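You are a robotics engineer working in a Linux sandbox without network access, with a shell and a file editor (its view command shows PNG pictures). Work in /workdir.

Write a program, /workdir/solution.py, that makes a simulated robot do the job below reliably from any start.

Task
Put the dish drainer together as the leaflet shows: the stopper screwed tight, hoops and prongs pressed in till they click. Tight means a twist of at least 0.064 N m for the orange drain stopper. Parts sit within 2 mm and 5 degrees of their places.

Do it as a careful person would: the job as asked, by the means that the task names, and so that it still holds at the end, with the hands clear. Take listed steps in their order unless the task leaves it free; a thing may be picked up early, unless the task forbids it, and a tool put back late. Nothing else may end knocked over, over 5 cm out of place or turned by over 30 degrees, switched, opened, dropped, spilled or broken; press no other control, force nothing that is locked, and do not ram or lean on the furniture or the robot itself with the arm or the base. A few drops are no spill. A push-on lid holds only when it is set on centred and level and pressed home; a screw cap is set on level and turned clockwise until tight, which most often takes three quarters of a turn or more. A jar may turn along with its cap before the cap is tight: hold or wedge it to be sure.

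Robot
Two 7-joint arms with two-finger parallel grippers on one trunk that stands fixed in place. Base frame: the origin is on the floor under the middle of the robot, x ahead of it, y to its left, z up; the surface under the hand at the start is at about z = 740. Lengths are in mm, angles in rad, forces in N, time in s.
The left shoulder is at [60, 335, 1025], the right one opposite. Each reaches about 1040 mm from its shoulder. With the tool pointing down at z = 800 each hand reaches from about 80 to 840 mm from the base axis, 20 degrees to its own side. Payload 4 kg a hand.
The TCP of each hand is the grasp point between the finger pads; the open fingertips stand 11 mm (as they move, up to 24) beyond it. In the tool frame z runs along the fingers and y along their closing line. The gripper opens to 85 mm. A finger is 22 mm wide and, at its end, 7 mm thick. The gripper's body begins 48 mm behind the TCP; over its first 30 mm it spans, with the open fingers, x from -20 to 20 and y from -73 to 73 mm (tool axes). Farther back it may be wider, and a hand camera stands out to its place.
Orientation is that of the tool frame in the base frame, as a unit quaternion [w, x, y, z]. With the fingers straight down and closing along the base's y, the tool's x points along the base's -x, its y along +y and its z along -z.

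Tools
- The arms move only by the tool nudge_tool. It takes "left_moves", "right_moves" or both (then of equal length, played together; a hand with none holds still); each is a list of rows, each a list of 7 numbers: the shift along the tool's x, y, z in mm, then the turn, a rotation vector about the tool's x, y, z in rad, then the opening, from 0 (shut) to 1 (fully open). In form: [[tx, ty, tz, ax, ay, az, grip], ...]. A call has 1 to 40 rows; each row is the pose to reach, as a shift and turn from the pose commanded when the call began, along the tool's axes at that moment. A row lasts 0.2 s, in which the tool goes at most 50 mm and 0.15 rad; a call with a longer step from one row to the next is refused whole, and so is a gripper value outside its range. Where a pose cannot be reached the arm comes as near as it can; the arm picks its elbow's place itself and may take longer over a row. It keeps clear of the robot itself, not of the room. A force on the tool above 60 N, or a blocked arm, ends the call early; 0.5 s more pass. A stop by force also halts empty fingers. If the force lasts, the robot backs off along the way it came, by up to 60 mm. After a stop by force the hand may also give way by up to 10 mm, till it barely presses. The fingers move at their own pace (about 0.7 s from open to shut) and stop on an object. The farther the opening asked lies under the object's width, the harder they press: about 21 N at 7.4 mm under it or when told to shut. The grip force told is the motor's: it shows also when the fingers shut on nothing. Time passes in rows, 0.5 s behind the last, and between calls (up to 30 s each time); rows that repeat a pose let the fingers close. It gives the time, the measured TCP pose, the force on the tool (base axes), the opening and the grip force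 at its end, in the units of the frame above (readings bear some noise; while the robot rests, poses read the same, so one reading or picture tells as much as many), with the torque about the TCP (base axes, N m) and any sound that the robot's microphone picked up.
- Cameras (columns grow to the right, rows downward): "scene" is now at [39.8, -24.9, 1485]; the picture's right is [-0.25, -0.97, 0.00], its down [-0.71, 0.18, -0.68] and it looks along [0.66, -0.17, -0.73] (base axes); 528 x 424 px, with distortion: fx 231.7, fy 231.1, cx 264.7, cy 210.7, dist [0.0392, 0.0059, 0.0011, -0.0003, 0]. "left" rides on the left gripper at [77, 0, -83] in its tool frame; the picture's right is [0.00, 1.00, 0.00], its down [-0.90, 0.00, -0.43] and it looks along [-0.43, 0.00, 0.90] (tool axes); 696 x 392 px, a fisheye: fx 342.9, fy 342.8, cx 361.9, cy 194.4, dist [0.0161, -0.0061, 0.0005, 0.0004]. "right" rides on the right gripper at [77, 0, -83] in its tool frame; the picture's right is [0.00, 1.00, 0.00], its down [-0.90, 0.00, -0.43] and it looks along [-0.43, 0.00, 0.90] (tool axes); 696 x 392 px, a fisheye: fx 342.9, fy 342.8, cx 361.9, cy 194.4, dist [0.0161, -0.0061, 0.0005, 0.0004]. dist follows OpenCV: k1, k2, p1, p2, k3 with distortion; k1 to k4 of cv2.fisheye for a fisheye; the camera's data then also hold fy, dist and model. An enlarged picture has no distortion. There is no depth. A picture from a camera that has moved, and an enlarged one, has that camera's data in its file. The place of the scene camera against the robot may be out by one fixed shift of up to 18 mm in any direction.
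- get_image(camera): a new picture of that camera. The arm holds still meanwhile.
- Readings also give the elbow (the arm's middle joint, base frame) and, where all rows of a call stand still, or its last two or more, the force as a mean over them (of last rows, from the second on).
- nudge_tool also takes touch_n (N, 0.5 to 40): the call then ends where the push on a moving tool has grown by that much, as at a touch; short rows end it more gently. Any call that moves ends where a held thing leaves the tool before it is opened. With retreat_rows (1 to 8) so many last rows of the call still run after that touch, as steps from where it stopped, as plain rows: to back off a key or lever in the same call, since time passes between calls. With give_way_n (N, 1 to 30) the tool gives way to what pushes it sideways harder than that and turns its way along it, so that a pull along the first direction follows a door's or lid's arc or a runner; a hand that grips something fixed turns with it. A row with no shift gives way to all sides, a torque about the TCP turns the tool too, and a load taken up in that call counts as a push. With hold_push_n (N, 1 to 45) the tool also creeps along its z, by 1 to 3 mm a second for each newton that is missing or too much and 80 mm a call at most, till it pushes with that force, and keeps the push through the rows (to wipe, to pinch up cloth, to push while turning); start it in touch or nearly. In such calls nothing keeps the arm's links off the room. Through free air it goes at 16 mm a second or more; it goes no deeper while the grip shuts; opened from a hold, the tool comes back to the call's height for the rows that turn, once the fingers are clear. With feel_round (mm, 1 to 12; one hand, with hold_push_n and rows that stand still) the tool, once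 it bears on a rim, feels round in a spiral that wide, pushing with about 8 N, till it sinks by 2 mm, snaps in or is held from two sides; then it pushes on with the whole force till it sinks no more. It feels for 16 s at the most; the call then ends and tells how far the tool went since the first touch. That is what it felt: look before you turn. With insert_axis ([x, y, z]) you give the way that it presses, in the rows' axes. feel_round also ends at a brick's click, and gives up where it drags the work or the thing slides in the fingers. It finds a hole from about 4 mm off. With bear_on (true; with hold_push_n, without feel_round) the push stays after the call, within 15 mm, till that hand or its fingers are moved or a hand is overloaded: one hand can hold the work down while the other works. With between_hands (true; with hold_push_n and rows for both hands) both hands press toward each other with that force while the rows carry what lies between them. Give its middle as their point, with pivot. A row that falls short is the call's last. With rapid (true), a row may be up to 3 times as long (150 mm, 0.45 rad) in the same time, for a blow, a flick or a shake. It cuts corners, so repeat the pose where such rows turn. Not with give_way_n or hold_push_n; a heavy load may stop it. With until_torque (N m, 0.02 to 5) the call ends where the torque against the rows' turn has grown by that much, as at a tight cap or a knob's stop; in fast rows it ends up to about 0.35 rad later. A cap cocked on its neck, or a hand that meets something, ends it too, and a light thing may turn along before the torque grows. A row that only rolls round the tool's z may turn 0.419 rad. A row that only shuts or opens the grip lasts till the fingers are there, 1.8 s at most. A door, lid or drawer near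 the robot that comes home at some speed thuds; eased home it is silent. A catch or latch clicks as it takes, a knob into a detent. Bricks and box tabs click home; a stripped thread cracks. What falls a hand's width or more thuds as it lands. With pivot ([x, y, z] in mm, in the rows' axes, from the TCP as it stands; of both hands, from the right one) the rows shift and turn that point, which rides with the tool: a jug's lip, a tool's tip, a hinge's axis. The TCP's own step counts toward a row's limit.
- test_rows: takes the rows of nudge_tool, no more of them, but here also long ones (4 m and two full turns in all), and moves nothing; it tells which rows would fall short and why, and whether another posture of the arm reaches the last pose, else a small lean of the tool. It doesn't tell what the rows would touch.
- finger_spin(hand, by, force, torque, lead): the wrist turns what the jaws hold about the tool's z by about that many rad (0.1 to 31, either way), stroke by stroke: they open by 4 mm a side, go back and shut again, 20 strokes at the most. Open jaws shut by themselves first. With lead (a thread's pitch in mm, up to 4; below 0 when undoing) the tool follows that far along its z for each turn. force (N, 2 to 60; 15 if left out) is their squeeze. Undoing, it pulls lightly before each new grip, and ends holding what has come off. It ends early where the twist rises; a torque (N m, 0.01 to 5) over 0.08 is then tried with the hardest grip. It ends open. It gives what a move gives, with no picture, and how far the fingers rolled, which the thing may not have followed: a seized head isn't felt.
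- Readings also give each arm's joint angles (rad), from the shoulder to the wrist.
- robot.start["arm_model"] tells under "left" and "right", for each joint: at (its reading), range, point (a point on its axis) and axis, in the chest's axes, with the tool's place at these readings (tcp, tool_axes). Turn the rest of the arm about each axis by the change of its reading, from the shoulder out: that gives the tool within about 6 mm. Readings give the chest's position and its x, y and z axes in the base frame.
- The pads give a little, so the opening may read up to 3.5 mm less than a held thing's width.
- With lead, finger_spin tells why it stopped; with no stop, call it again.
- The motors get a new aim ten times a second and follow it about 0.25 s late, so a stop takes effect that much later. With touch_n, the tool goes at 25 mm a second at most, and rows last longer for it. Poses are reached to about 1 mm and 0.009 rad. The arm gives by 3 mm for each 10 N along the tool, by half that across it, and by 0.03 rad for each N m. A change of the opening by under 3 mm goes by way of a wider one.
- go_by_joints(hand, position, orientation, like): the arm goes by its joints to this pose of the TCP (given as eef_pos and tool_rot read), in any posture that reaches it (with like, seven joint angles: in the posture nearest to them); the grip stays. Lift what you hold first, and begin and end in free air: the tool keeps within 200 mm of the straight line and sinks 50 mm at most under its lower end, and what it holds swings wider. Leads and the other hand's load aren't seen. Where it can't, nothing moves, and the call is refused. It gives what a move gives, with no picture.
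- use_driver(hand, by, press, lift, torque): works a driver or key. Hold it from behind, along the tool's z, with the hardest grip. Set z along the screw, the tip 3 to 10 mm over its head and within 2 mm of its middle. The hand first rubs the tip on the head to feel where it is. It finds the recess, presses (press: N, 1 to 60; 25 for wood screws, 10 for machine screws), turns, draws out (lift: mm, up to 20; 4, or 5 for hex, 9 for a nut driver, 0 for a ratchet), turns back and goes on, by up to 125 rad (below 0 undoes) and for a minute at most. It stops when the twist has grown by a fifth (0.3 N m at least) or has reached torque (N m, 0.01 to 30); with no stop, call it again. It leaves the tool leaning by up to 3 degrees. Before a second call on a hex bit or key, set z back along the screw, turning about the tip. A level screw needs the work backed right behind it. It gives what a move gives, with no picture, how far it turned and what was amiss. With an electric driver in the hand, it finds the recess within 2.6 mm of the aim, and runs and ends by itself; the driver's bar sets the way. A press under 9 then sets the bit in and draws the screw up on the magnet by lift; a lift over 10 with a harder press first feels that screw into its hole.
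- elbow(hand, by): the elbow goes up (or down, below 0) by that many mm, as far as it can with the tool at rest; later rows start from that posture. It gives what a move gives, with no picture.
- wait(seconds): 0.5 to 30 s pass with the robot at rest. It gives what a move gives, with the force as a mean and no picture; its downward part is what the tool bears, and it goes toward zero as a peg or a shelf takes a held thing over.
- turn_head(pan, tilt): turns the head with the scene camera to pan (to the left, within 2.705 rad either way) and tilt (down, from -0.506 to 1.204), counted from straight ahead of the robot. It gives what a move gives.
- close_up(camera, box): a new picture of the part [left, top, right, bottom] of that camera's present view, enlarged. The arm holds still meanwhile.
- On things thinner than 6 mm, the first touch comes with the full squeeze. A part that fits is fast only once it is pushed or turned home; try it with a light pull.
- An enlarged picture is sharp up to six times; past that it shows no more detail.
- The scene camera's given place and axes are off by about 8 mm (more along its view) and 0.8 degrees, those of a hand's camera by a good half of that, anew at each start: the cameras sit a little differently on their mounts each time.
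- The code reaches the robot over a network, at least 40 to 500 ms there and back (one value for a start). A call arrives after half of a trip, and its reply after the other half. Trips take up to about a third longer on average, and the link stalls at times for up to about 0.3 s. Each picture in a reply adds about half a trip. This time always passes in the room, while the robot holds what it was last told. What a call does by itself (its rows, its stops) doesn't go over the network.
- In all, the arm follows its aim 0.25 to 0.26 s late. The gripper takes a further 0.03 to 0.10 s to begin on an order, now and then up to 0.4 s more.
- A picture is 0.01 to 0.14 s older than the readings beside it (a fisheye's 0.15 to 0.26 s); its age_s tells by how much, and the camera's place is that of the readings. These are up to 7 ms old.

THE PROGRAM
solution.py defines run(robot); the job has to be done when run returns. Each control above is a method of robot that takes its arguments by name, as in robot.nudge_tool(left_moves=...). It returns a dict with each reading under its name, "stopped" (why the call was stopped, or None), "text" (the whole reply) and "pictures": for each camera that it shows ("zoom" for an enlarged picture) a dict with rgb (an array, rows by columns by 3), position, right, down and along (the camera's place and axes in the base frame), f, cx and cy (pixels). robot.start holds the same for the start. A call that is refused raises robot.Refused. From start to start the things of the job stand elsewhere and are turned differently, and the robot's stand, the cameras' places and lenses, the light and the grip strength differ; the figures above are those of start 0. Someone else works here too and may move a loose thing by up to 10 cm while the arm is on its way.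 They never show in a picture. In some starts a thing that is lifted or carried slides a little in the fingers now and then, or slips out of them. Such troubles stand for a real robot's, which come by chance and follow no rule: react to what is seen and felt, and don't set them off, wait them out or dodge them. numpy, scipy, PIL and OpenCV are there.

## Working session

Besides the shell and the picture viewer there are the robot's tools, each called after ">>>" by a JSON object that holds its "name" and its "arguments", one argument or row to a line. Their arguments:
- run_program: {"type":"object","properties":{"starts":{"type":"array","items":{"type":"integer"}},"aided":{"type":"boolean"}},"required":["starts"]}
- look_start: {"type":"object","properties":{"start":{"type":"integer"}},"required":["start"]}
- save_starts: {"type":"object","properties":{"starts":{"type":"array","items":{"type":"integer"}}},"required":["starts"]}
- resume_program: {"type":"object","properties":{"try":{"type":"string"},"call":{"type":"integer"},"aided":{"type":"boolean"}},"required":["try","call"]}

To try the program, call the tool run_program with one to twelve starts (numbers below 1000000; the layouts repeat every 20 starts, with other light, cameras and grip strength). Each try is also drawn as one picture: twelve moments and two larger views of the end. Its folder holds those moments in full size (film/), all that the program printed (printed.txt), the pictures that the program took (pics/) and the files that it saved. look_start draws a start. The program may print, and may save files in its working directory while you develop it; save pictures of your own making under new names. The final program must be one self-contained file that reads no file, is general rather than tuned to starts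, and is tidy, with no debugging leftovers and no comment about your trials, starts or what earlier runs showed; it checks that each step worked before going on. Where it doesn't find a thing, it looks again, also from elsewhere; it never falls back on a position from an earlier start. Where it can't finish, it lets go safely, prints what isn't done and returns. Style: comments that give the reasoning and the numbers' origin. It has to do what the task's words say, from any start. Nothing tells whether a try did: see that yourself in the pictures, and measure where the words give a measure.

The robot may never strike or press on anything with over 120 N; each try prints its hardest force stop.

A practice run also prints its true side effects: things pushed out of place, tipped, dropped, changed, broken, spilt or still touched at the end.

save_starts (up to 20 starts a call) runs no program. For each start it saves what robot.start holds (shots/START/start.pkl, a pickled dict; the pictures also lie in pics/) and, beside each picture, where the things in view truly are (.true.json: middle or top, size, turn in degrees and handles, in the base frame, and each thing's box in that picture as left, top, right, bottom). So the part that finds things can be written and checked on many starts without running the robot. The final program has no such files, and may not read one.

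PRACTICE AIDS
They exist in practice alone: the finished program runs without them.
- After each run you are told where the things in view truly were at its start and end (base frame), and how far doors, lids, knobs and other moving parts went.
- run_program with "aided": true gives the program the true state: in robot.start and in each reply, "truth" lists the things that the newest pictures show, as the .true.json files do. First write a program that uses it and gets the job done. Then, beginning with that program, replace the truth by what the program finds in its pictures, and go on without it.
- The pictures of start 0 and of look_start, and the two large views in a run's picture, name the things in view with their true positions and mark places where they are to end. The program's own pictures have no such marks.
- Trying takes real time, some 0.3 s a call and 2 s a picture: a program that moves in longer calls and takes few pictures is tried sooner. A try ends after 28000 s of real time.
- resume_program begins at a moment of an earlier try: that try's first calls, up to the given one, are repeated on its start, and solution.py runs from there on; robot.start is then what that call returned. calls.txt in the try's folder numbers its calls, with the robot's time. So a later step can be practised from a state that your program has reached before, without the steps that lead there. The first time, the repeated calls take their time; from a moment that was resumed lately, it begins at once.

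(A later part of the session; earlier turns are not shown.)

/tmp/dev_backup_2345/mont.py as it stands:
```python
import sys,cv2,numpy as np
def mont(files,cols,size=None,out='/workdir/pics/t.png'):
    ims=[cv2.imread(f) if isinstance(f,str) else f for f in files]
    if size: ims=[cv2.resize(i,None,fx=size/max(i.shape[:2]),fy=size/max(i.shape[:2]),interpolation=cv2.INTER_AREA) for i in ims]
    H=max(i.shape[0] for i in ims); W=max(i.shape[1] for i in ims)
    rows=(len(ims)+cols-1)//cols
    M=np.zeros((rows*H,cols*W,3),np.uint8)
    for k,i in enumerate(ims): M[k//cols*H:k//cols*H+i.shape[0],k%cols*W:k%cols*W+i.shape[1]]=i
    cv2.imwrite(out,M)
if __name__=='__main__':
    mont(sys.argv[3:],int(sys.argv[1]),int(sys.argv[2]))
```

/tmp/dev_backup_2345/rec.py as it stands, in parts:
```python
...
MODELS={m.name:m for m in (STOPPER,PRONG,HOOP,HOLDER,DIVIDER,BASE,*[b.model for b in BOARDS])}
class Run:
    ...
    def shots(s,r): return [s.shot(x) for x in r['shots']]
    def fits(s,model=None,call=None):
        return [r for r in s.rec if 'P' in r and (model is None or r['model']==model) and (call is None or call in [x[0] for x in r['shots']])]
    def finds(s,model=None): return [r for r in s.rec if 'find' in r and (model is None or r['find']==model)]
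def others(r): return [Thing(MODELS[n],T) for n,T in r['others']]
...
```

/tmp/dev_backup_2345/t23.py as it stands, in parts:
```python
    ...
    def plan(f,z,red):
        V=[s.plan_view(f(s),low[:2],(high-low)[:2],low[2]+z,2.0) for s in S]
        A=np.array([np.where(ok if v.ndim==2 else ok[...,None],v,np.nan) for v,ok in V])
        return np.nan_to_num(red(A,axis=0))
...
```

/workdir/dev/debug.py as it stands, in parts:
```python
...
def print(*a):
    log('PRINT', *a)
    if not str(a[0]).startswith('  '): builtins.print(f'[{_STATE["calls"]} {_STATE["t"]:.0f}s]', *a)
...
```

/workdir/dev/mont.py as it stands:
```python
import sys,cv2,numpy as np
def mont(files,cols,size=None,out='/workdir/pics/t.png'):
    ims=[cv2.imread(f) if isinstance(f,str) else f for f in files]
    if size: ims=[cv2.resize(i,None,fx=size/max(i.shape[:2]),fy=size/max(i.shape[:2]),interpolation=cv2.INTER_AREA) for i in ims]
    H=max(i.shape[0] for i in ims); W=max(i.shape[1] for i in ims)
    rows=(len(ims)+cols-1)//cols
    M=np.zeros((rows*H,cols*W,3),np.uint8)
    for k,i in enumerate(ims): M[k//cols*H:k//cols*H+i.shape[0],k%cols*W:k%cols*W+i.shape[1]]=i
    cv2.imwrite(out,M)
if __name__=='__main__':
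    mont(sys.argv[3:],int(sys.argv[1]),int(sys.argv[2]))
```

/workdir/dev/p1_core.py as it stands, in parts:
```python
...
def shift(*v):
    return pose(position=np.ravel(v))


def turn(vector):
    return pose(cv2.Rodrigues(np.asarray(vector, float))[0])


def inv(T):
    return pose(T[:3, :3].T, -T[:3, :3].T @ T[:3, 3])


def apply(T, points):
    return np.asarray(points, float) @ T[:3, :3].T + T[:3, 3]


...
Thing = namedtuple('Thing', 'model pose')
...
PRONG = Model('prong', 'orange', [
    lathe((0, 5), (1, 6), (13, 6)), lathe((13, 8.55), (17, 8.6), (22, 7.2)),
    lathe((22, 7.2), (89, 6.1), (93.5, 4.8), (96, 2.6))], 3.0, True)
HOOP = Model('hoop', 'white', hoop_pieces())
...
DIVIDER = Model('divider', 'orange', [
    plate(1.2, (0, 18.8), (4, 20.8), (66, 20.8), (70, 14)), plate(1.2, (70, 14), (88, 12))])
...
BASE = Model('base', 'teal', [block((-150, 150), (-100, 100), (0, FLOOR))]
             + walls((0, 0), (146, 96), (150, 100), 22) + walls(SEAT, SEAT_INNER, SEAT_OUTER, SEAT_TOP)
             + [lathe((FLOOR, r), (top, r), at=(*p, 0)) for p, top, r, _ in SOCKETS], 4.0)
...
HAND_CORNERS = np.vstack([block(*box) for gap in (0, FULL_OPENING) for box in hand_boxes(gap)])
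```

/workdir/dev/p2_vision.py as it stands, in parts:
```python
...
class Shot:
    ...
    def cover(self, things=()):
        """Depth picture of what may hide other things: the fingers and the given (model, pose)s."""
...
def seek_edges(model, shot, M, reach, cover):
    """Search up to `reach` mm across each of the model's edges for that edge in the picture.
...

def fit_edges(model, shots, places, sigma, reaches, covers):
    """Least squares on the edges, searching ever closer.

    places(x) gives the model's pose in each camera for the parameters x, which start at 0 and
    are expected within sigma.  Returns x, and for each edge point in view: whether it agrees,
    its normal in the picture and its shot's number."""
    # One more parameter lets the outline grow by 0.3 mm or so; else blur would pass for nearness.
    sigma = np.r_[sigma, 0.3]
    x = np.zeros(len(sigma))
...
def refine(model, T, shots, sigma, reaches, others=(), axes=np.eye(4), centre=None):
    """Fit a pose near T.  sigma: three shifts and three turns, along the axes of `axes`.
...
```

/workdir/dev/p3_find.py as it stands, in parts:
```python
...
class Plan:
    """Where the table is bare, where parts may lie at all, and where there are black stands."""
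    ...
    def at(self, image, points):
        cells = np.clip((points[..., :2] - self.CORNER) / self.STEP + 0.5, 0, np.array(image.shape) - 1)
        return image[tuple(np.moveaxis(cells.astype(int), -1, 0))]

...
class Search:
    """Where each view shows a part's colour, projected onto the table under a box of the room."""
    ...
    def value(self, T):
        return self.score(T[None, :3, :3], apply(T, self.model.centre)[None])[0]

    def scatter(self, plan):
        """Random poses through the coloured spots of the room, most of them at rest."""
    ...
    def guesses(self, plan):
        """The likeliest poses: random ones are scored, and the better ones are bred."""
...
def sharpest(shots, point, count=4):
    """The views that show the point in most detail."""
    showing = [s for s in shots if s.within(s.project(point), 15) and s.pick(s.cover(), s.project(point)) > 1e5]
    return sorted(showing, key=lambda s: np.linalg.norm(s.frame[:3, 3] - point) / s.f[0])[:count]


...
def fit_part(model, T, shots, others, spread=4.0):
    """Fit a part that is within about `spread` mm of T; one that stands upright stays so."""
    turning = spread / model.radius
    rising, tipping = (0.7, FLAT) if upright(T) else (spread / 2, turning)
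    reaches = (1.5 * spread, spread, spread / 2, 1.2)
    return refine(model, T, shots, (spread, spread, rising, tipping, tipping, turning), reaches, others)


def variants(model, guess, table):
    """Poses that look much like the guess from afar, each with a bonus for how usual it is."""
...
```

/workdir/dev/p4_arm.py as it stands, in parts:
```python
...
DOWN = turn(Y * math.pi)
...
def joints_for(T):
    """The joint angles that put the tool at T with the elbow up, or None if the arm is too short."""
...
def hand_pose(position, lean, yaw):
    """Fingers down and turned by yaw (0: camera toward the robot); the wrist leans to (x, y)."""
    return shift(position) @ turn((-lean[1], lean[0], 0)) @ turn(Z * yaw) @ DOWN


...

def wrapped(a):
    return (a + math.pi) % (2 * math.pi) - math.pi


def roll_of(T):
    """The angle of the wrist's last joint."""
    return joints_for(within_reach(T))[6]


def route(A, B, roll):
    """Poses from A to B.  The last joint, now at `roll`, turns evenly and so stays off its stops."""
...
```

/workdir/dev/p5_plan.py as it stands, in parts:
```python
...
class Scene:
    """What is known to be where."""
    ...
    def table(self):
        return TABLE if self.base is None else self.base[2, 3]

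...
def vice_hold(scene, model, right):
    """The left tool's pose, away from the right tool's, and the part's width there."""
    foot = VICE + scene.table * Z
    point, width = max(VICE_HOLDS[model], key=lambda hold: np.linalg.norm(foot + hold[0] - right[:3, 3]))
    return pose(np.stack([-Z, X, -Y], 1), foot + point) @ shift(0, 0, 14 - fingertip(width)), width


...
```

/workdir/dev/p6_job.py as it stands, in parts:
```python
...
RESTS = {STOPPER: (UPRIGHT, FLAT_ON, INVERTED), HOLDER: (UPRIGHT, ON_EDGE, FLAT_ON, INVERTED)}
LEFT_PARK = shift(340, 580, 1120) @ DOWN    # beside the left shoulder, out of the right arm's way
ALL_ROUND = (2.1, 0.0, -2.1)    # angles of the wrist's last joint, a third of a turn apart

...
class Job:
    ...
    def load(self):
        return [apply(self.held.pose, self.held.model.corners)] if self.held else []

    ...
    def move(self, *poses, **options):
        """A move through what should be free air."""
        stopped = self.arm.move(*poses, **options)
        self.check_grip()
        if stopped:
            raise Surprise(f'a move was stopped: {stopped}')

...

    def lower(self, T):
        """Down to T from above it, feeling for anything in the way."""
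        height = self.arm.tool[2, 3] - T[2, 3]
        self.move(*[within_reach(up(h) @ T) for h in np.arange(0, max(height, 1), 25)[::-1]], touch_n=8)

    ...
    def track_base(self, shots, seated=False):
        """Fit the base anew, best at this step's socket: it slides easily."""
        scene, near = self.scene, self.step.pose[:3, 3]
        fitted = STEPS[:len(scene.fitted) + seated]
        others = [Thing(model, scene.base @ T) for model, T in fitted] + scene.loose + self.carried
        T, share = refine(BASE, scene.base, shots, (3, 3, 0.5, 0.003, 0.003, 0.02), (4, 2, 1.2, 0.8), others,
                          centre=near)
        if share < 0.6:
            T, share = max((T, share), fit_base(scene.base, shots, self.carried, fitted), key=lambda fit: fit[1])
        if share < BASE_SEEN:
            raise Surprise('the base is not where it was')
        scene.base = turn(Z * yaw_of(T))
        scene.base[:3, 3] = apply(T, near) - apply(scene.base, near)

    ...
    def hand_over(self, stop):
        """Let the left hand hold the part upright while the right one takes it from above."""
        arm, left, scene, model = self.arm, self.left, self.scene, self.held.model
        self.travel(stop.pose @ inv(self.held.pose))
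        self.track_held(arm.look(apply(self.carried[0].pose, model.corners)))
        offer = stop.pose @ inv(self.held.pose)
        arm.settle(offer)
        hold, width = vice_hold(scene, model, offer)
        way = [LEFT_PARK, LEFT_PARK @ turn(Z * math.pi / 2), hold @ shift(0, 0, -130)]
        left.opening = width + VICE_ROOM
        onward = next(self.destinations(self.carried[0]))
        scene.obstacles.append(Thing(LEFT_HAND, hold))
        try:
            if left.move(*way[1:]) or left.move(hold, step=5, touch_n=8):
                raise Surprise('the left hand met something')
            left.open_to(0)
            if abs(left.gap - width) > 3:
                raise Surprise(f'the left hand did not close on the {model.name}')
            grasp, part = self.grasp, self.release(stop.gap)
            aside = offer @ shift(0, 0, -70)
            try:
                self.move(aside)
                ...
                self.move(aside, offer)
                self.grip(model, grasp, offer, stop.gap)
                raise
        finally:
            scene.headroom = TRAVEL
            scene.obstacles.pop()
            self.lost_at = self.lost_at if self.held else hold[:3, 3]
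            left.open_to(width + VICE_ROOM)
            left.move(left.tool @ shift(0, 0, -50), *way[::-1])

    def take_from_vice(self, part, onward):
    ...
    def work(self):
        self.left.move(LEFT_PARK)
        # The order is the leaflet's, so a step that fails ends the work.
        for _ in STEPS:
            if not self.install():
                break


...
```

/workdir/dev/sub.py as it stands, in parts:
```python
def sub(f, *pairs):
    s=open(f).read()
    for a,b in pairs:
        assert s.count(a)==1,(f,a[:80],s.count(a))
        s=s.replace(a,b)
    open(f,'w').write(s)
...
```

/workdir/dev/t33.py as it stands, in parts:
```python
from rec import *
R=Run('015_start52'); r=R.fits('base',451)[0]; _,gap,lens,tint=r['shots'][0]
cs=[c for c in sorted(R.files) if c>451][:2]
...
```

View /workdir/pics/t.png

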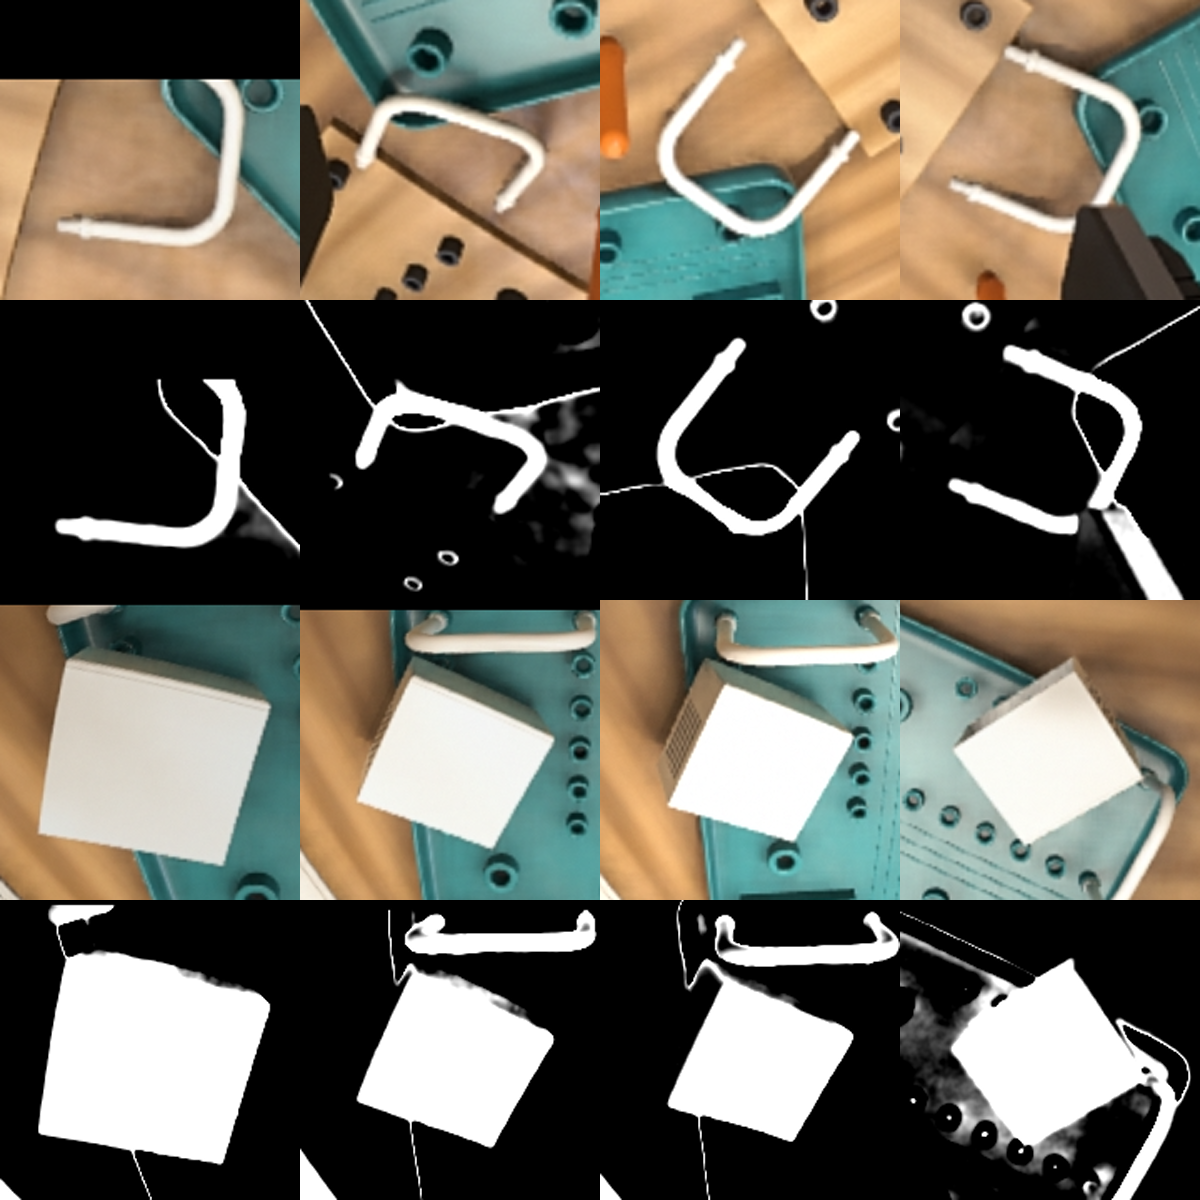

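```bash
cd /workdir/dev; export OMP_NUM_THREADS=1 OPENBLAS_NUM_THREADS=1; cat > t42.py <<'E'
from rec import *
def d(T,m): return f'{np.round(apply(T,m.centre)).tolist()} z {np.round(T[:3,2],2).tolist()} x {np.round(T[:3,0],2).tolist()}'
R=Run('016_start60')
base=[r['base'] for r in R.rec if 'base' in r][0]
for name,call,c in (('hoop',298,(639,-67,759)),('holder',556,(736.5,-307.4,780.7))):
    m=MODELS[name]
    f=[r for r in R.finds(name) if r['shots'][-1][0]==call][0]
    S=R.shots(f); plan=Plan(S,base)
    known=others(f)+[Thing(m,T) for T in f['found'][:-1]]
    t=time.time(); s=Search(m,S,f['low'],f['high'],known); print('init',time.time()-t,len(S))
    t=time.time(); Rr,p=s.scatter(plan); print('scatter',len(p),(np.linalg.norm(p-c,axis=1)<40).sum(),time.time()-t, plan.at(plan.open,np.array(c)))
    s.random=np.random.default_rng(0)
    t=time.time(); G=s.guesses(plan); print('guess',time.time()-t,len(G))
    for k,T in enumerate(G[:40]):
        near=np.linalg.norm(apply(T,m.centre)-c)<40
        if k<10 or near:
            V=sharpest(S,apply(T,m.centre))
            r=[fit_part(m,U,V,known) for U,b in variants(m,T,f['low'][2])] if len(V)>1 else []
            print(k,'*' if near else ' ',d(T,m),'%.2f'%s.value(T),[(round(q,2),round(s.value(U),2)) for U,q in r])
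E
python3 t42.py
```

```text
init 1.6191205978393555 19
scatter 40000 523 0.9240119457244873 True
guess 7.232428312301636 80
0 * [638.0, -69.0, 760.0] z [0.29, -0.95, 0.11] x [0.92, 0.3, 0.23] 0.69 [(np.float64(0.82), np.float64(0.76)), (np.float64(0.4), np.float64(-0.03))]
1   [742.0, -495.0, 791.0] z [0.74, 0.67, -0.05] x [-0.12, 0.05, -0.99] 0.65 [(np.float64(0.45), np.float64(0.55)), (np.float64(0.38), np.float64(0.31))]
2   [367.0, 96.0, 785.0] z [0.05, -0.17, 0.99] x [-0.97, 0.22, 0.08] 0.62 [(np.float64(0.16), np.float64(0.59)), (np.float64(0.14), np.float64(0.23)), (np.float64(0.15), np.float64(0.55))]
3   [918.0, -191.0, 791.0] z [-0.02, 0.13, 0.99] x [-0.86, 0.51, -0.08] 0.58 [(np.float64(0.25), np.float64(0.57)), (np.float64(0.27), np.float64(0.35)), (np.float64(0.27), np.float64(0.36))]
4   [364.0, 86.0, 783.0] z [0.05, 0.02, 1.0] x [-1.0, -0.01, 0.05] 0.58 [(np.float64(0.15), np.float64(0.52)), (np.float64(0.13), np.float64(0.14)), (np.float64(0.14), np.float64(0.5))]
5   [368.0, 85.0, 787.0] z [-0.02, 0.12, 0.99] x [-1.0, 0.06, -0.03] 0.57 [(np.float64(0.14), np.float64(0.51)), (np.float64(0.16), np.float64(0.16)), (np.float64(0.11), np.float64(0.55))]
6   [915.0, -401.0, 781.0] z [-0.97, 0.23, -0.07] x [0.09, 0.06, -0.99] 0.57 [(np.float64(0.29), np.float64(0.56)), (np.float64(0.3), np.float64(0.19))]
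7   [745.0, -495.0, 786.0] z [0.68, 0.73, 0.04] x [-0.04, 0.09, -1.0] 0.56 [(np.float64(0.46), np.float64(0.51)), (np.float64(0.34), np.float64(0.21))]
8   [375.0, 75.0, 792.0] z [0.05, -0.09, 0.99] x [-0.94, 0.34, 0.07] 0.56 [(np.float64(0.19), np.float64(0.5)), (np.float64(0.18), np.float64(0.48)), (np.float64(0.12), np.float64(0.5))]
9   [926.0, -202.0, 784.0] z [0.04, 0.18, 0.98] x [-0.89, 0.45, -0.04] 0.56 [(np.float64(0.26), np.float64(0.52)), (np.float64(0.28), np.float64(0.15)), (np.float64(0.22), np.float64(0.44))]
init 2.3486204147338867 31
scatter 40000 1671 1.3491029739379883 True
guess 6.971515893936157 78
0 * [749.0, -304.0, 788.0] z [-0.87, 0.3, 0.39] x [0.46, 0.22, 0.86] 0.92 [(np.float64(0.12), np.float64(0.89)), (np.float64(0.13), np.float64(0.83)), (np.float64(0.18), np.float64(0.89)), (np.float64(0.24), np.float64(0.85))]
1 * [725.0, -314.0, 783.0] z [-0.6, -0.66, -0.44] x [0.19, 0.42, -0.89] 0.76 [(np.float64(0.23), np.float64(0.61)), (np.float64(0.24), np.float64(0.67)), (np.float64(0.17), np.float64(0.65)), (np.float64(0.24), np.float64(0.68))]
2 * [748.0, -313.0, 784.0] z [-0.2, -0.96, -0.22] x [0.31, -0.27, 0.91] 0.75 [(np.float64(0.17), np.float64(0.68)), (np.float64(0.16), np.float64(0.7)), (np.float64(0.17), np.float64(0.68)), (np.float64(0.08), np.float64(0.69))]
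3 * [721.0, -315.0, 787.0] z [0.22, -0.88, -0.42] x [0.25, 0.47, -0.85] 0.72 [(np.float64(0.19), np.float64(0.62)), (np.float64(0.19), np.float64(0.45)), (np.float64(0.15), np.float64(0.66)), (np.float64(0.14), np.float64(0.46))]
4   [865.0, -212.0, 800.0] z [-0.67, -0.44, 0.6] x [0.46, -0.88, -0.13] 0.72 [(np.float64(0.1), np.float64(0.65)), (np.float64(0.24), np.float64(0.59)), (np.float64(0.17), np.float64(0.69)), (np.float64(0.24), np.float64(0.59))]
5   [845.0, -253.0, 830.0] z [-0.52, 0.68, 0.52] x [0.4, 0.73, -0.55] 0.71 [(np.float64(0.15), np.float64(0.66)), (np.float64(0.26), np.float64(0.66)), (np.float64(0.23), np.float64(0.69)), (np.float64(0.3), np.float64(0.66))]
6   [859.0, -238.0, 808.0] z [0.78, 0.23, 0.58] x [-0.03, -0.92, 0.4] 0.71 [(np.float64(0.18), np.float64(0.65)), (np.float64(0.15), np.float64(0.47)), (np.float64(0.18), np.float64(0.65)), (np.float64(0.24), np.float64(0.62))]
7   [860.0, -211.0, 811.0] z [0.9, 0.21, 0.39] x [-0.09, -0.77, 0.63] 0.71 [(np.float64(0.23), np.float64(0.58)), (np.float64(0.16), np.float64(0.57)), (np.float64(0.23), np.float64(0.58)), (np.float64(0.28), np.float64(0.59))]
8 * [734.0, -303.0, 795.0] z [0.86, -0.33, -0.4] x [0.52, 0.56, 0.65] 0.70 [(np.float64(0.2), np.float64(0.72)), (np.float64(0.18), np.float64(0.7)), (np.float64(0.11), np.float64(0.71)), (np.float64(0.1), np.float64(0.71))]
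9   [869.0, -243.0, 794.0] z [-0.54, -0.04, -0.84] x [0.78, 0.35, -0.52] 0.70 [(np.float64(0.28), np.float64(0.68)), (np.float64(0.21), np.float64(0.5)), (np.float64(0.28), np.float64(0.68)), (np.float64(0.26), np.float64(0.66))]
10 * [728.0, -293.0, 794.0] z [0.67, -0.18, -0.72] x [-0.74, -0.31, -0.6] 0.70 [(np.float64(0.22), np.float64(0.65)), (np.float64(0.14), np.float64(0.61)), (np.float64(0.11), np.float64(0.65)), (np.float64(0.21), np.float64(0.61))]
12 * [735.0, -296.0, 799.0] z [-0.07, -0.89, 0.44] x [0.59, 0.32, 0.74] 0.69 [(np.float64(0.11), np.float64(0.68)), (np.float64(0.16), np.float64(0.61)), (np.float64(0.2), np.float64(0.68)), (np.float64(0.1), np.float64(0.61))]
13 * [729.0, -307.0, 776.0] z [-0.02, -0.01, 1.0] x [-0.84, -0.54, -0.02] 0.68 [(np.float64(0.17), np.float64(0.65)), (np.float64(0.27), np.float64(-0.05)), (np.float64(0.3), np.float64(0.63)), (np.float64(0.27), np.float64(-0.05)), (np.float64(0.15), np.float64(0.64)), (np.float64(0.1), np.float64(0.4)), (np.float64(0.15), np.float64(0.64))]
18 * [734.0, -305.0, 769.0] z [0.81, 0.58, -0.07] x [-0.12, 0.05, -0.99] 0.66 [(np.float64(0.34), np.float64(0.54)), (np.float64(0.21), np.float64(0.52)), (np.float64(0.23), np.float64(0.62)), (np.float64(0.21), np.float64(0.52))]
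```

```bash
cd /workdir/dev; cat t22.py; cat sub.py; python3 - <<'E'
import pickle
for r in ('015_start41','016_start60','016_start61'):
    rec=pickle.load(open(f'/workdir/runs/{r}/rec.pkl','rb'))
    print(r,[(x['find'],x['shots'][-1][0],len(x['shots']),len(x['found']),x['count']) for x in rec if 'find' in x and x['find'] in('hoop',) and x['shots']])
E
python3 - <<'E'
import pickle,numpy as np
s=pickle.load(open('/workdir/shots/0/start.pkl','rb')) if __import__('os').path.exists('/workdir/shots/0/start.pkl') else None
if s:
    for side in ('left','right'):
        m=s['arm_model'][side]
        print(side, m if not isinstance(m,dict) else {k:(v if k!='joints' else None) for k,v in m.items()})
        for j in m['joints']: print('  ',j)
E
```

```text
from rec import *
from multiprocessing import Pool
cv2.setNumThreads(1)
def alltruth(R):
    out={}
    for r in R.rec:
        for t in r.get('truth') or []:
            if 'centre' in t:
                l=out.setdefault(t['name'],[])
                if all(np.linalg.norm(np.array(t['centre'])-u['centre'])>8 for u in l): l.append(t)
    return out
def one(name):
    R=Run(name); r=R.finds()[0]; S=R.shots(r); TR=alltruth(R); base=[x['base'] for x in R.rec if 'base' in x][0]
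    line=name[-2:]; loose=[]; t0=time.time(); P=Plan(S,base); boards=[]; places=[]
    def board(b):
        T=P.find_board(b,boards)
        if T is None: return ' | **none'
        boards.append(Thing(b.model,T)); places.extend(Thing(m,T@U) for m,U in b.places)
        t=TR[b.model.name][0]; e=np.linalg.norm(T[:2,3]-t["centre"][:2]); return f' | {"**"*int(e>8)}{b.model.name[:3]} {e:.0f}'
    line+=board(BOARDS[0])+board(BOARDS[1])
    line+=f' {time.time()-t0:.0f}s'
    for model,count in ((PRONG,4),(DIVIDER,1),(STOPPER,1),(HOLDER,1),(HOOP,6)):
        if len(sys.argv)>1 and model.name not in sys.argv[1]: continue
        del DBG[:]
        t0=time.time(); F=find_parts(model,count,S,r['low'],r['high'],loose,P,[p.pose for p in places if p.model is model]); loose=loose+F
        tr=[t for k,l in TR.items() if model.name in k and 'board' not in k for t in l]
        errs=[]
        for f in F:
            c=apply(f.pose,model.centre); t=min(tr,key=lambda t:np.linalg.norm(c-t['centre']))
            errs.append((np.linalg.norm(c-t['centre']),abs(angle(f.pose[:3,2],Z)/DEG-t['tilt'])))
        e=np.array(errs).reshape(-1,2); bad=len(F)<count or e[:,0].max()>3.5 or e[:,1].max()>4
        q=np.array([d[3:5] for d in DBG if any(d[2] is f.pose for f in F)] or [[0,0]]).min(0)
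        line+=f' | {"**" if bad else ""}{model.name[:4]} {len(F)} {e[:,0].max() if len(e) else 0:.1f}mm {e[:,1].max() if len(e) else 0:.0f}d {q[0]:.2f}/{q[1]:.2f} {time.time()-t0:.0f}s'
    im=np.dstack([P.open*100,np.clip(P.stands,0,1)*255,P.wood*100]).astype(np.uint8)[::-1,::-1]
    return line,np.ascontiguousarray(im)
if __name__=='__main__':
    names=[os.path.basename(d) for d in sorted(glob.glob('/workdir/runs/01[34]_*'))]
    if len(sys.argv)>2: names=[n for n in names if n[-2:] in sys.argv[2:]]
    ims=[]
    with Pool(2) as p:
        for l,im in p.imap(one,names): print(l,flush=True); ims.append(im)
    mont(ims,4,450)
def sub(f, *pairs):
    s=open(f).read()
    for a,b in pairs:
        assert s.count(a)==1,(f,a[:80],s.count(a))
        s=s.replace(a,b)
    open(f,'w').write(s)
def between(f,a,b,new):
    s=open(f).read(); i=s.index(a); j=s.index(b,i); open(f,'w').write(s[:i]+new+s[j:])
015_start41 [('hoop', 68, 17, 6, 6), ('hoop', 456, 19, 3, 3), ('hoop', 465, 3, 1, 1), ('hoop', 547, 19, 3, 3), ('hoop', 556, 3, 1, 1), ('hoop', 666, 31, 3, 3), ('hoop', 679, 3, 0, 1), ('hoop', 780, 16, 1, 1), ('hoop', 789, 3, 1, 1), ('hoop', 866, 16, 1, 1), ('hoop', 875, 3, 1, 1), ('hoop', 976, 28, 1, 1), ('hoop', 989, 3, 1, 1), ('hoop', 1105, 28, 1, 1), ('hoop', 1114, 3, 0, 1), ('hoop', 1210, 28, 1, 1), ('hoop', 1219, 3, 1, 1), ('hoop', 1244, 3, 1, 1), ('hoop', 1269, 3, 1, 1), ('hoop', 1292, 3, 1, 1), ('hoop', 1393, 28, 1, 1), ('hoop', 1408, 3, 1, 1)]
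016_start60 [('hoop', 60, 17, 6, 6), ('hoop', 132, 19, 6, 6), ('hoop', 205, 19, 6, 6), ('hoop', 214, 3, 1, 1), ('hoop', 298, 19, 5, 5), ('hoop', 381, 16, 5, 5), ('hoop', 439, 16, 5, 5), ('hoop', 556, 31, 4, 5), ('hoop', 652, 31, 4, 5), ('hoop', 748, 31, 5, 5), ('hoop', 850, 31, 5, 5), ('hoop', 944, 31, 4, 5), ('hoop', 1040, 31, 5, 5)]
016_start61 [('hoop', 66, 17, 6, 6), ('hoop', 138, 19, 6, 6), ('hoop', 241, 19, 5, 5)]
left {'at': [-0.08639, 0.42167, -0.54542, 1.39661, 0.21729, 1.38213, 2.68083], 'range': [[-3.05433, 3.05433], [-2.19911, 2.19911], [-3.05433, 3.05433], [0.03491, 2.53073], [-3.05433, 3.05433], [-2.04204, 2.04204], [-3.05433, 3.05433]], 'point': [[60.0, 330.0, -128.4], [59.5, 335.4, 0.0], [144.8, 349.1, 191.9], [228.1, 350.9, 385.2], [409.0, 254.2, 347.7], [502.1, 207.8, 328.0], [502.1, 207.5, 160.5]], 'axis': [[0.0, 0.0, -1.0], [-0.0864, 0.9963, 0.0], [0.4078, 0.0353, 0.9124], [0.3978, 0.8926, -0.2124], [0.8801, -0.4366, -0.1865], [0.4443, 0.8959, -0.0007], [0.0006, -0.001, -1.0]], 'slides': [False, False, False, False, False, False, False], 'tcp': [502.2, 207.3, 18.5], 'tool_axes': [[-1.0, -0.0003, -0.0006], [-0.0003, 1.0, -0.001], [0.0006, -0.001, -1.0]]}Traceback (most recent call last):
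  File "<stdin>", line 7, in <module>
KeyError: 'joints'
```

```bash
cd /workdir/dev; export OMP_NUM_THREADS=1 OPENBLAS_NUM_THREADS=1; cat > t43.py <<'E'
from lib import *
M=np.diag([1.,-1,1,1]); mir=lambda T:M@T@M
print(np.round(joints_for(mir(shift(502.2,207.3,1043.2)@DOWN)),2))
sc=Scene()
for model,right in ((PRONG,shift(400,-50,1000)),(HOOP,shift(450,0,1000)),(HOOP,shift(350,0,1000)),(DIVIDER,shift(400,-50,1000))):
    hold,w=vice_hold(sc,model,right)
    print(model.name,np.round(hold[:3,3]),np.round(joints_for(mir(hold)),2),np.round(joints_for(mir(hold@shift(0,0,-130))),2))
hold,w=vice_hold(sc,PRONG,shift(400,-50,1000))
for yaw in (2.0,):
    park=hand_pose((340,580,1120),(0,0),yaw)
    print(yaw,np.round(joints_for(mir(park)),2))
for yaw in np.arange(-3,3.1,.5): print(yaw,np.round(roll_of(mir(hand_pose((340,580,1120),(0,0),yaw))),2),end='; ')
park=hand_pose((340,580,1120),(0,0),math.pi/2)
A=mir(shift(502.2,207.3,1043.2)@DOWN)
for a,b in ((A,mir(park)),(mir(park),mir(hold@shift(0,0,-130)))):
    print()
    for T in route(a,b,roll_of(a))[::2]: print(np.round(mir(T)[:3,3]),np.round(joints_for(T),2),round(apply(T,HAND_CORNERS)[:,2].min()))
E
python3 t43.py
```

```text
[ 0.28  0.37 -0.    1.41  0.    1.36  2.86]
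prong [400.  10. 989.] [ 0.05  0.85  0.    2.21 -1.62  1.57 -0.08] [-0.32  0.86 -0.    2.16 -1.25  1.61 -0.12]
hoop [360.  10. 989.] [ 0.05  0.85 -0.    2.34 -1.62  1.57  0.05] [-0.36  0.85  0.    2.28 -1.21  1.58 -0.02]
hoop [440.  10. 989.] [ 0.04  0.87  0.    2.08 -1.61  1.56 -0.19] [-0.29  0.88  0.    2.03 -1.29  1.64 -0.23]
divider [400.   8. 973.] [ 0.05  0.9   0.    2.21 -1.62  1.57 -0.04] [-0.32  0.9  -0.    2.15 -1.25  1.6  -0.09]
2.0 [-0.72  0.14  0.    1.47  0.    1.53  1.86]
-3.0 0.58; -2.5 0.08; -2.0 -0.42; -1.5 -0.92; -1.0 -1.42; -0.5 -1.92; 0.0 -2.42; 0.5 -2.92; 1.0 2.86; 1.5 2.36; 2.0 1.86; 2.5 1.36; 3.0 0.86; 
[ 489.  238. 1050.] [0.22 0.32 0.   1.46 0.   1.36 2.81] 1026
[ 462.  300. 1062.] [0.09 0.23 0.   1.54 0.   1.37 2.72] 1038
[ 435.  363. 1075.] [-0.07  0.16  0.    1.59 -0.    1.39  2.62] 1051
[ 430.  431. 1088.] [-0.25  0.17 -0.    1.54 -0.    1.44  2.53] 1064
[ 412.  502. 1101.] [-0.44  0.18  0.    1.48 -0.    1.48  2.43] 1077
[ 381.  569. 1114.] [-0.63  0.2   0.    1.42 -0.    1.52  2.34] 1090

[ 360.  582. 1116.] [-0.72  0.2   0.    1.41 -0.04  1.56  2.21] 1091
[ 355.  547. 1108.] [-0.72  0.19 -0.    1.46 -0.11  1.59  2.06] 1082
[ 350.  511. 1100.] [-0.72  0.17  0.    1.53 -0.18  1.61  1.91] 1073
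[ 353.  484. 1091.] [-0.71  0.19  0.    1.56 -0.26  1.62  1.76] 1064
[ 357.  456. 1083.] [-0.71  0.2  -0.    1.61 -0.33  1.63  1.61] 1056
[ 361.  429. 1075.] [-0.7   0.22  0.    1.65 -0.41  1.63  1.46] 1043
[ 364.  401. 1067.] [-0.69  0.25  0.    1.71 -0.48  1.62  1.31] 1029
[ 368.  374. 1059.] [-0.67  0.27 -0.    1.77 -0.55  1.61  1.16] 1017
[ 372.  346. 1050.] [-0.66  0.31 -0.    1.82 -0.63  1.6   1.01] 1005
[ 376.  319. 1042.] [-0.63  0.35 -0.    1.88 -0.7   1.58  0.86] 994
[ 379.  291. 1034.] [-0.61  0.4   0.    1.94 -0.78  1.56  0.71] 981
[ 383.  264. 1026.] [-0.57  0.46 -0.    2.   -0.86  1.55  0.56] 968
[ 387.  236. 1018.] [-0.53  0.53  0.    2.05 -0.95  1.54  0.4 ] 960
[ 391.  209. 1009.] [-0.48  0.61  0.    2.1  -1.03  1.54  0.25] 944
[ 394.  181. 1001.] [-0.43  0.7  -0.    2.13 -1.12  1.56  0.1 ] 917
[398. 154. 993.] [-0.36  0.8  -0.    2.15 -1.21  1.59 -0.05] 896
```

```bash
cd /workdir/dev; cp -r /workdir/dev /tmp/dev_backup_0050; python3 - <<'E'
from sub import *
sub('p4_arm.py',
('''def wrapped(a):''','''def mirrored(T):
    """The left arm is the right one's mirror image, so its moves are planned in the mirror."""
    return T * np.outer((1, -1, 1, 1), (1, -1, 1, 1))


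def wrapped(a):'''))
sub('p6_job.py',
('''LEFT_PARK = shift(340, 580, 1120) @ DOWN    # beside the left shoulder, out of the right arm's way
''','''LEFT_PARK = hand_pose((365, 590, 1120), (0, 0), math.pi)    # out of the right arm's way
'''),
('''    def lower(self, T):
        """Down to T''','''    def swing_left(self, T):
        """The left hand to T, through the free air over its side of the table."""
        left = self.left
        stopped = left.move(*map(mirrored, route(mirrored(left.tool), mirrored(T), left.roll)))
        if not stopped and np.abs(left.joints - joints_for(mirrored(T))).max() > 0.5:
            left.call('elbow', hand='left', by=200)
        return stopped

    def lower(self, T):
        """Down to T'''),
('''        way = [LEFT_PARK, LEFT_PARK @ turn(Z * math.pi / 2), hold @ shift(0, 0, -130)]
''','''        before = hold @ shift(0, 0, -100)
'''),
('''            if left.move(*way[1:]) or left.move(hold, step=5, touch_n=8):''',
 '''            if self.swing_left(before) or left.move(before, hold @ shift(0, 0, -50)) or left.move(hold, touch_n=8):'''),
('''            left.move(left.tool @ shift(0, 0, -50), *way[::-1])
''','''            left.move(left.tool @ shift(0, 0, -80), step=20)
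            self.swing_left(LEFT_PARK)
'''),
('''        self.left.move(LEFT_PARK)
''','''        self.swing_left(LEFT_PARK)
'''),
('''        T, share = refine(BASE, scene.base, shots, (3, 3, 0.5, 0.003, 0.003, 0.02), (4, 2, 1.2, 0.8), others,
''','''        if edges_in_view(BASE, scene.base, shots, others) < 150:
            return      # the camera of a hand that leans far looks past the base
        T, share = refine(BASE, scene.base, shots, (3, 3, 0.5, 0.003, 0.003, 0.02), (4, 2, 1.2, 0.8), others,
'''))
sub('p2_vision.py',
('''def fit_edges(''','''def edges_in_view(model, T, shots, others):
    """How many of the model's edge points the shots should show, if it is at T."""
    return sum(len(seek_edges(model, s, inv(s.frame) @ T, 1.0, s.cover(others))[0]) for s in shots)


def fit_edges('''))
E
export OMP_NUM_THREADS=1 OPENBLAS_NUM_THREADS=1; cat > t44.py <<'E'
from rec import *
for n in ('016_start60','016_start61','015_start40','015_start52'):
    R=Run(n); out=[]
    for r in R.fits('base'):
        if r['centre'] is not None:
            out.append((edges_in_view(BASE,r['T'],R.shots(r),others(r)),round(r['q'],2)))
    print(n,sorted((a,float(b)) for a,b in out)[:14],len(out))
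E
python3 t44.py
```

```text
016_start60 [(7, 0.0), (20, 0.0), (25, 0.0), (523, 1.0), (604, 1.0), (649, 1.0), (802, 0.95), (999, 0.95)] 8
016_start61 [(911, 0.9), (924, 0.9), (1043, 0.91)] 3
015_start40 [(30, 0.84), (68, 0.94), (69, 0.92), (70, 0.91), (82, 0.89), (83, 0.73), (103, 0.86), (173, 0.9), (192, 0.94), (197, 0.64), (202, 0.88), (281, 0.82), (283, 0.92), (307, 0.98)] 48
015_start52 [(207, 0.88), (209, 1.0), (214, 0.99), (217, 0.56), (218, 0.8), (257, 0.62), (269, 0.99), (304, 0.89), (362, 0.98), (406, 0.75), (425, 0.85), (455, 0.98), (473, 0.97), (480, 0.74)] 41
```

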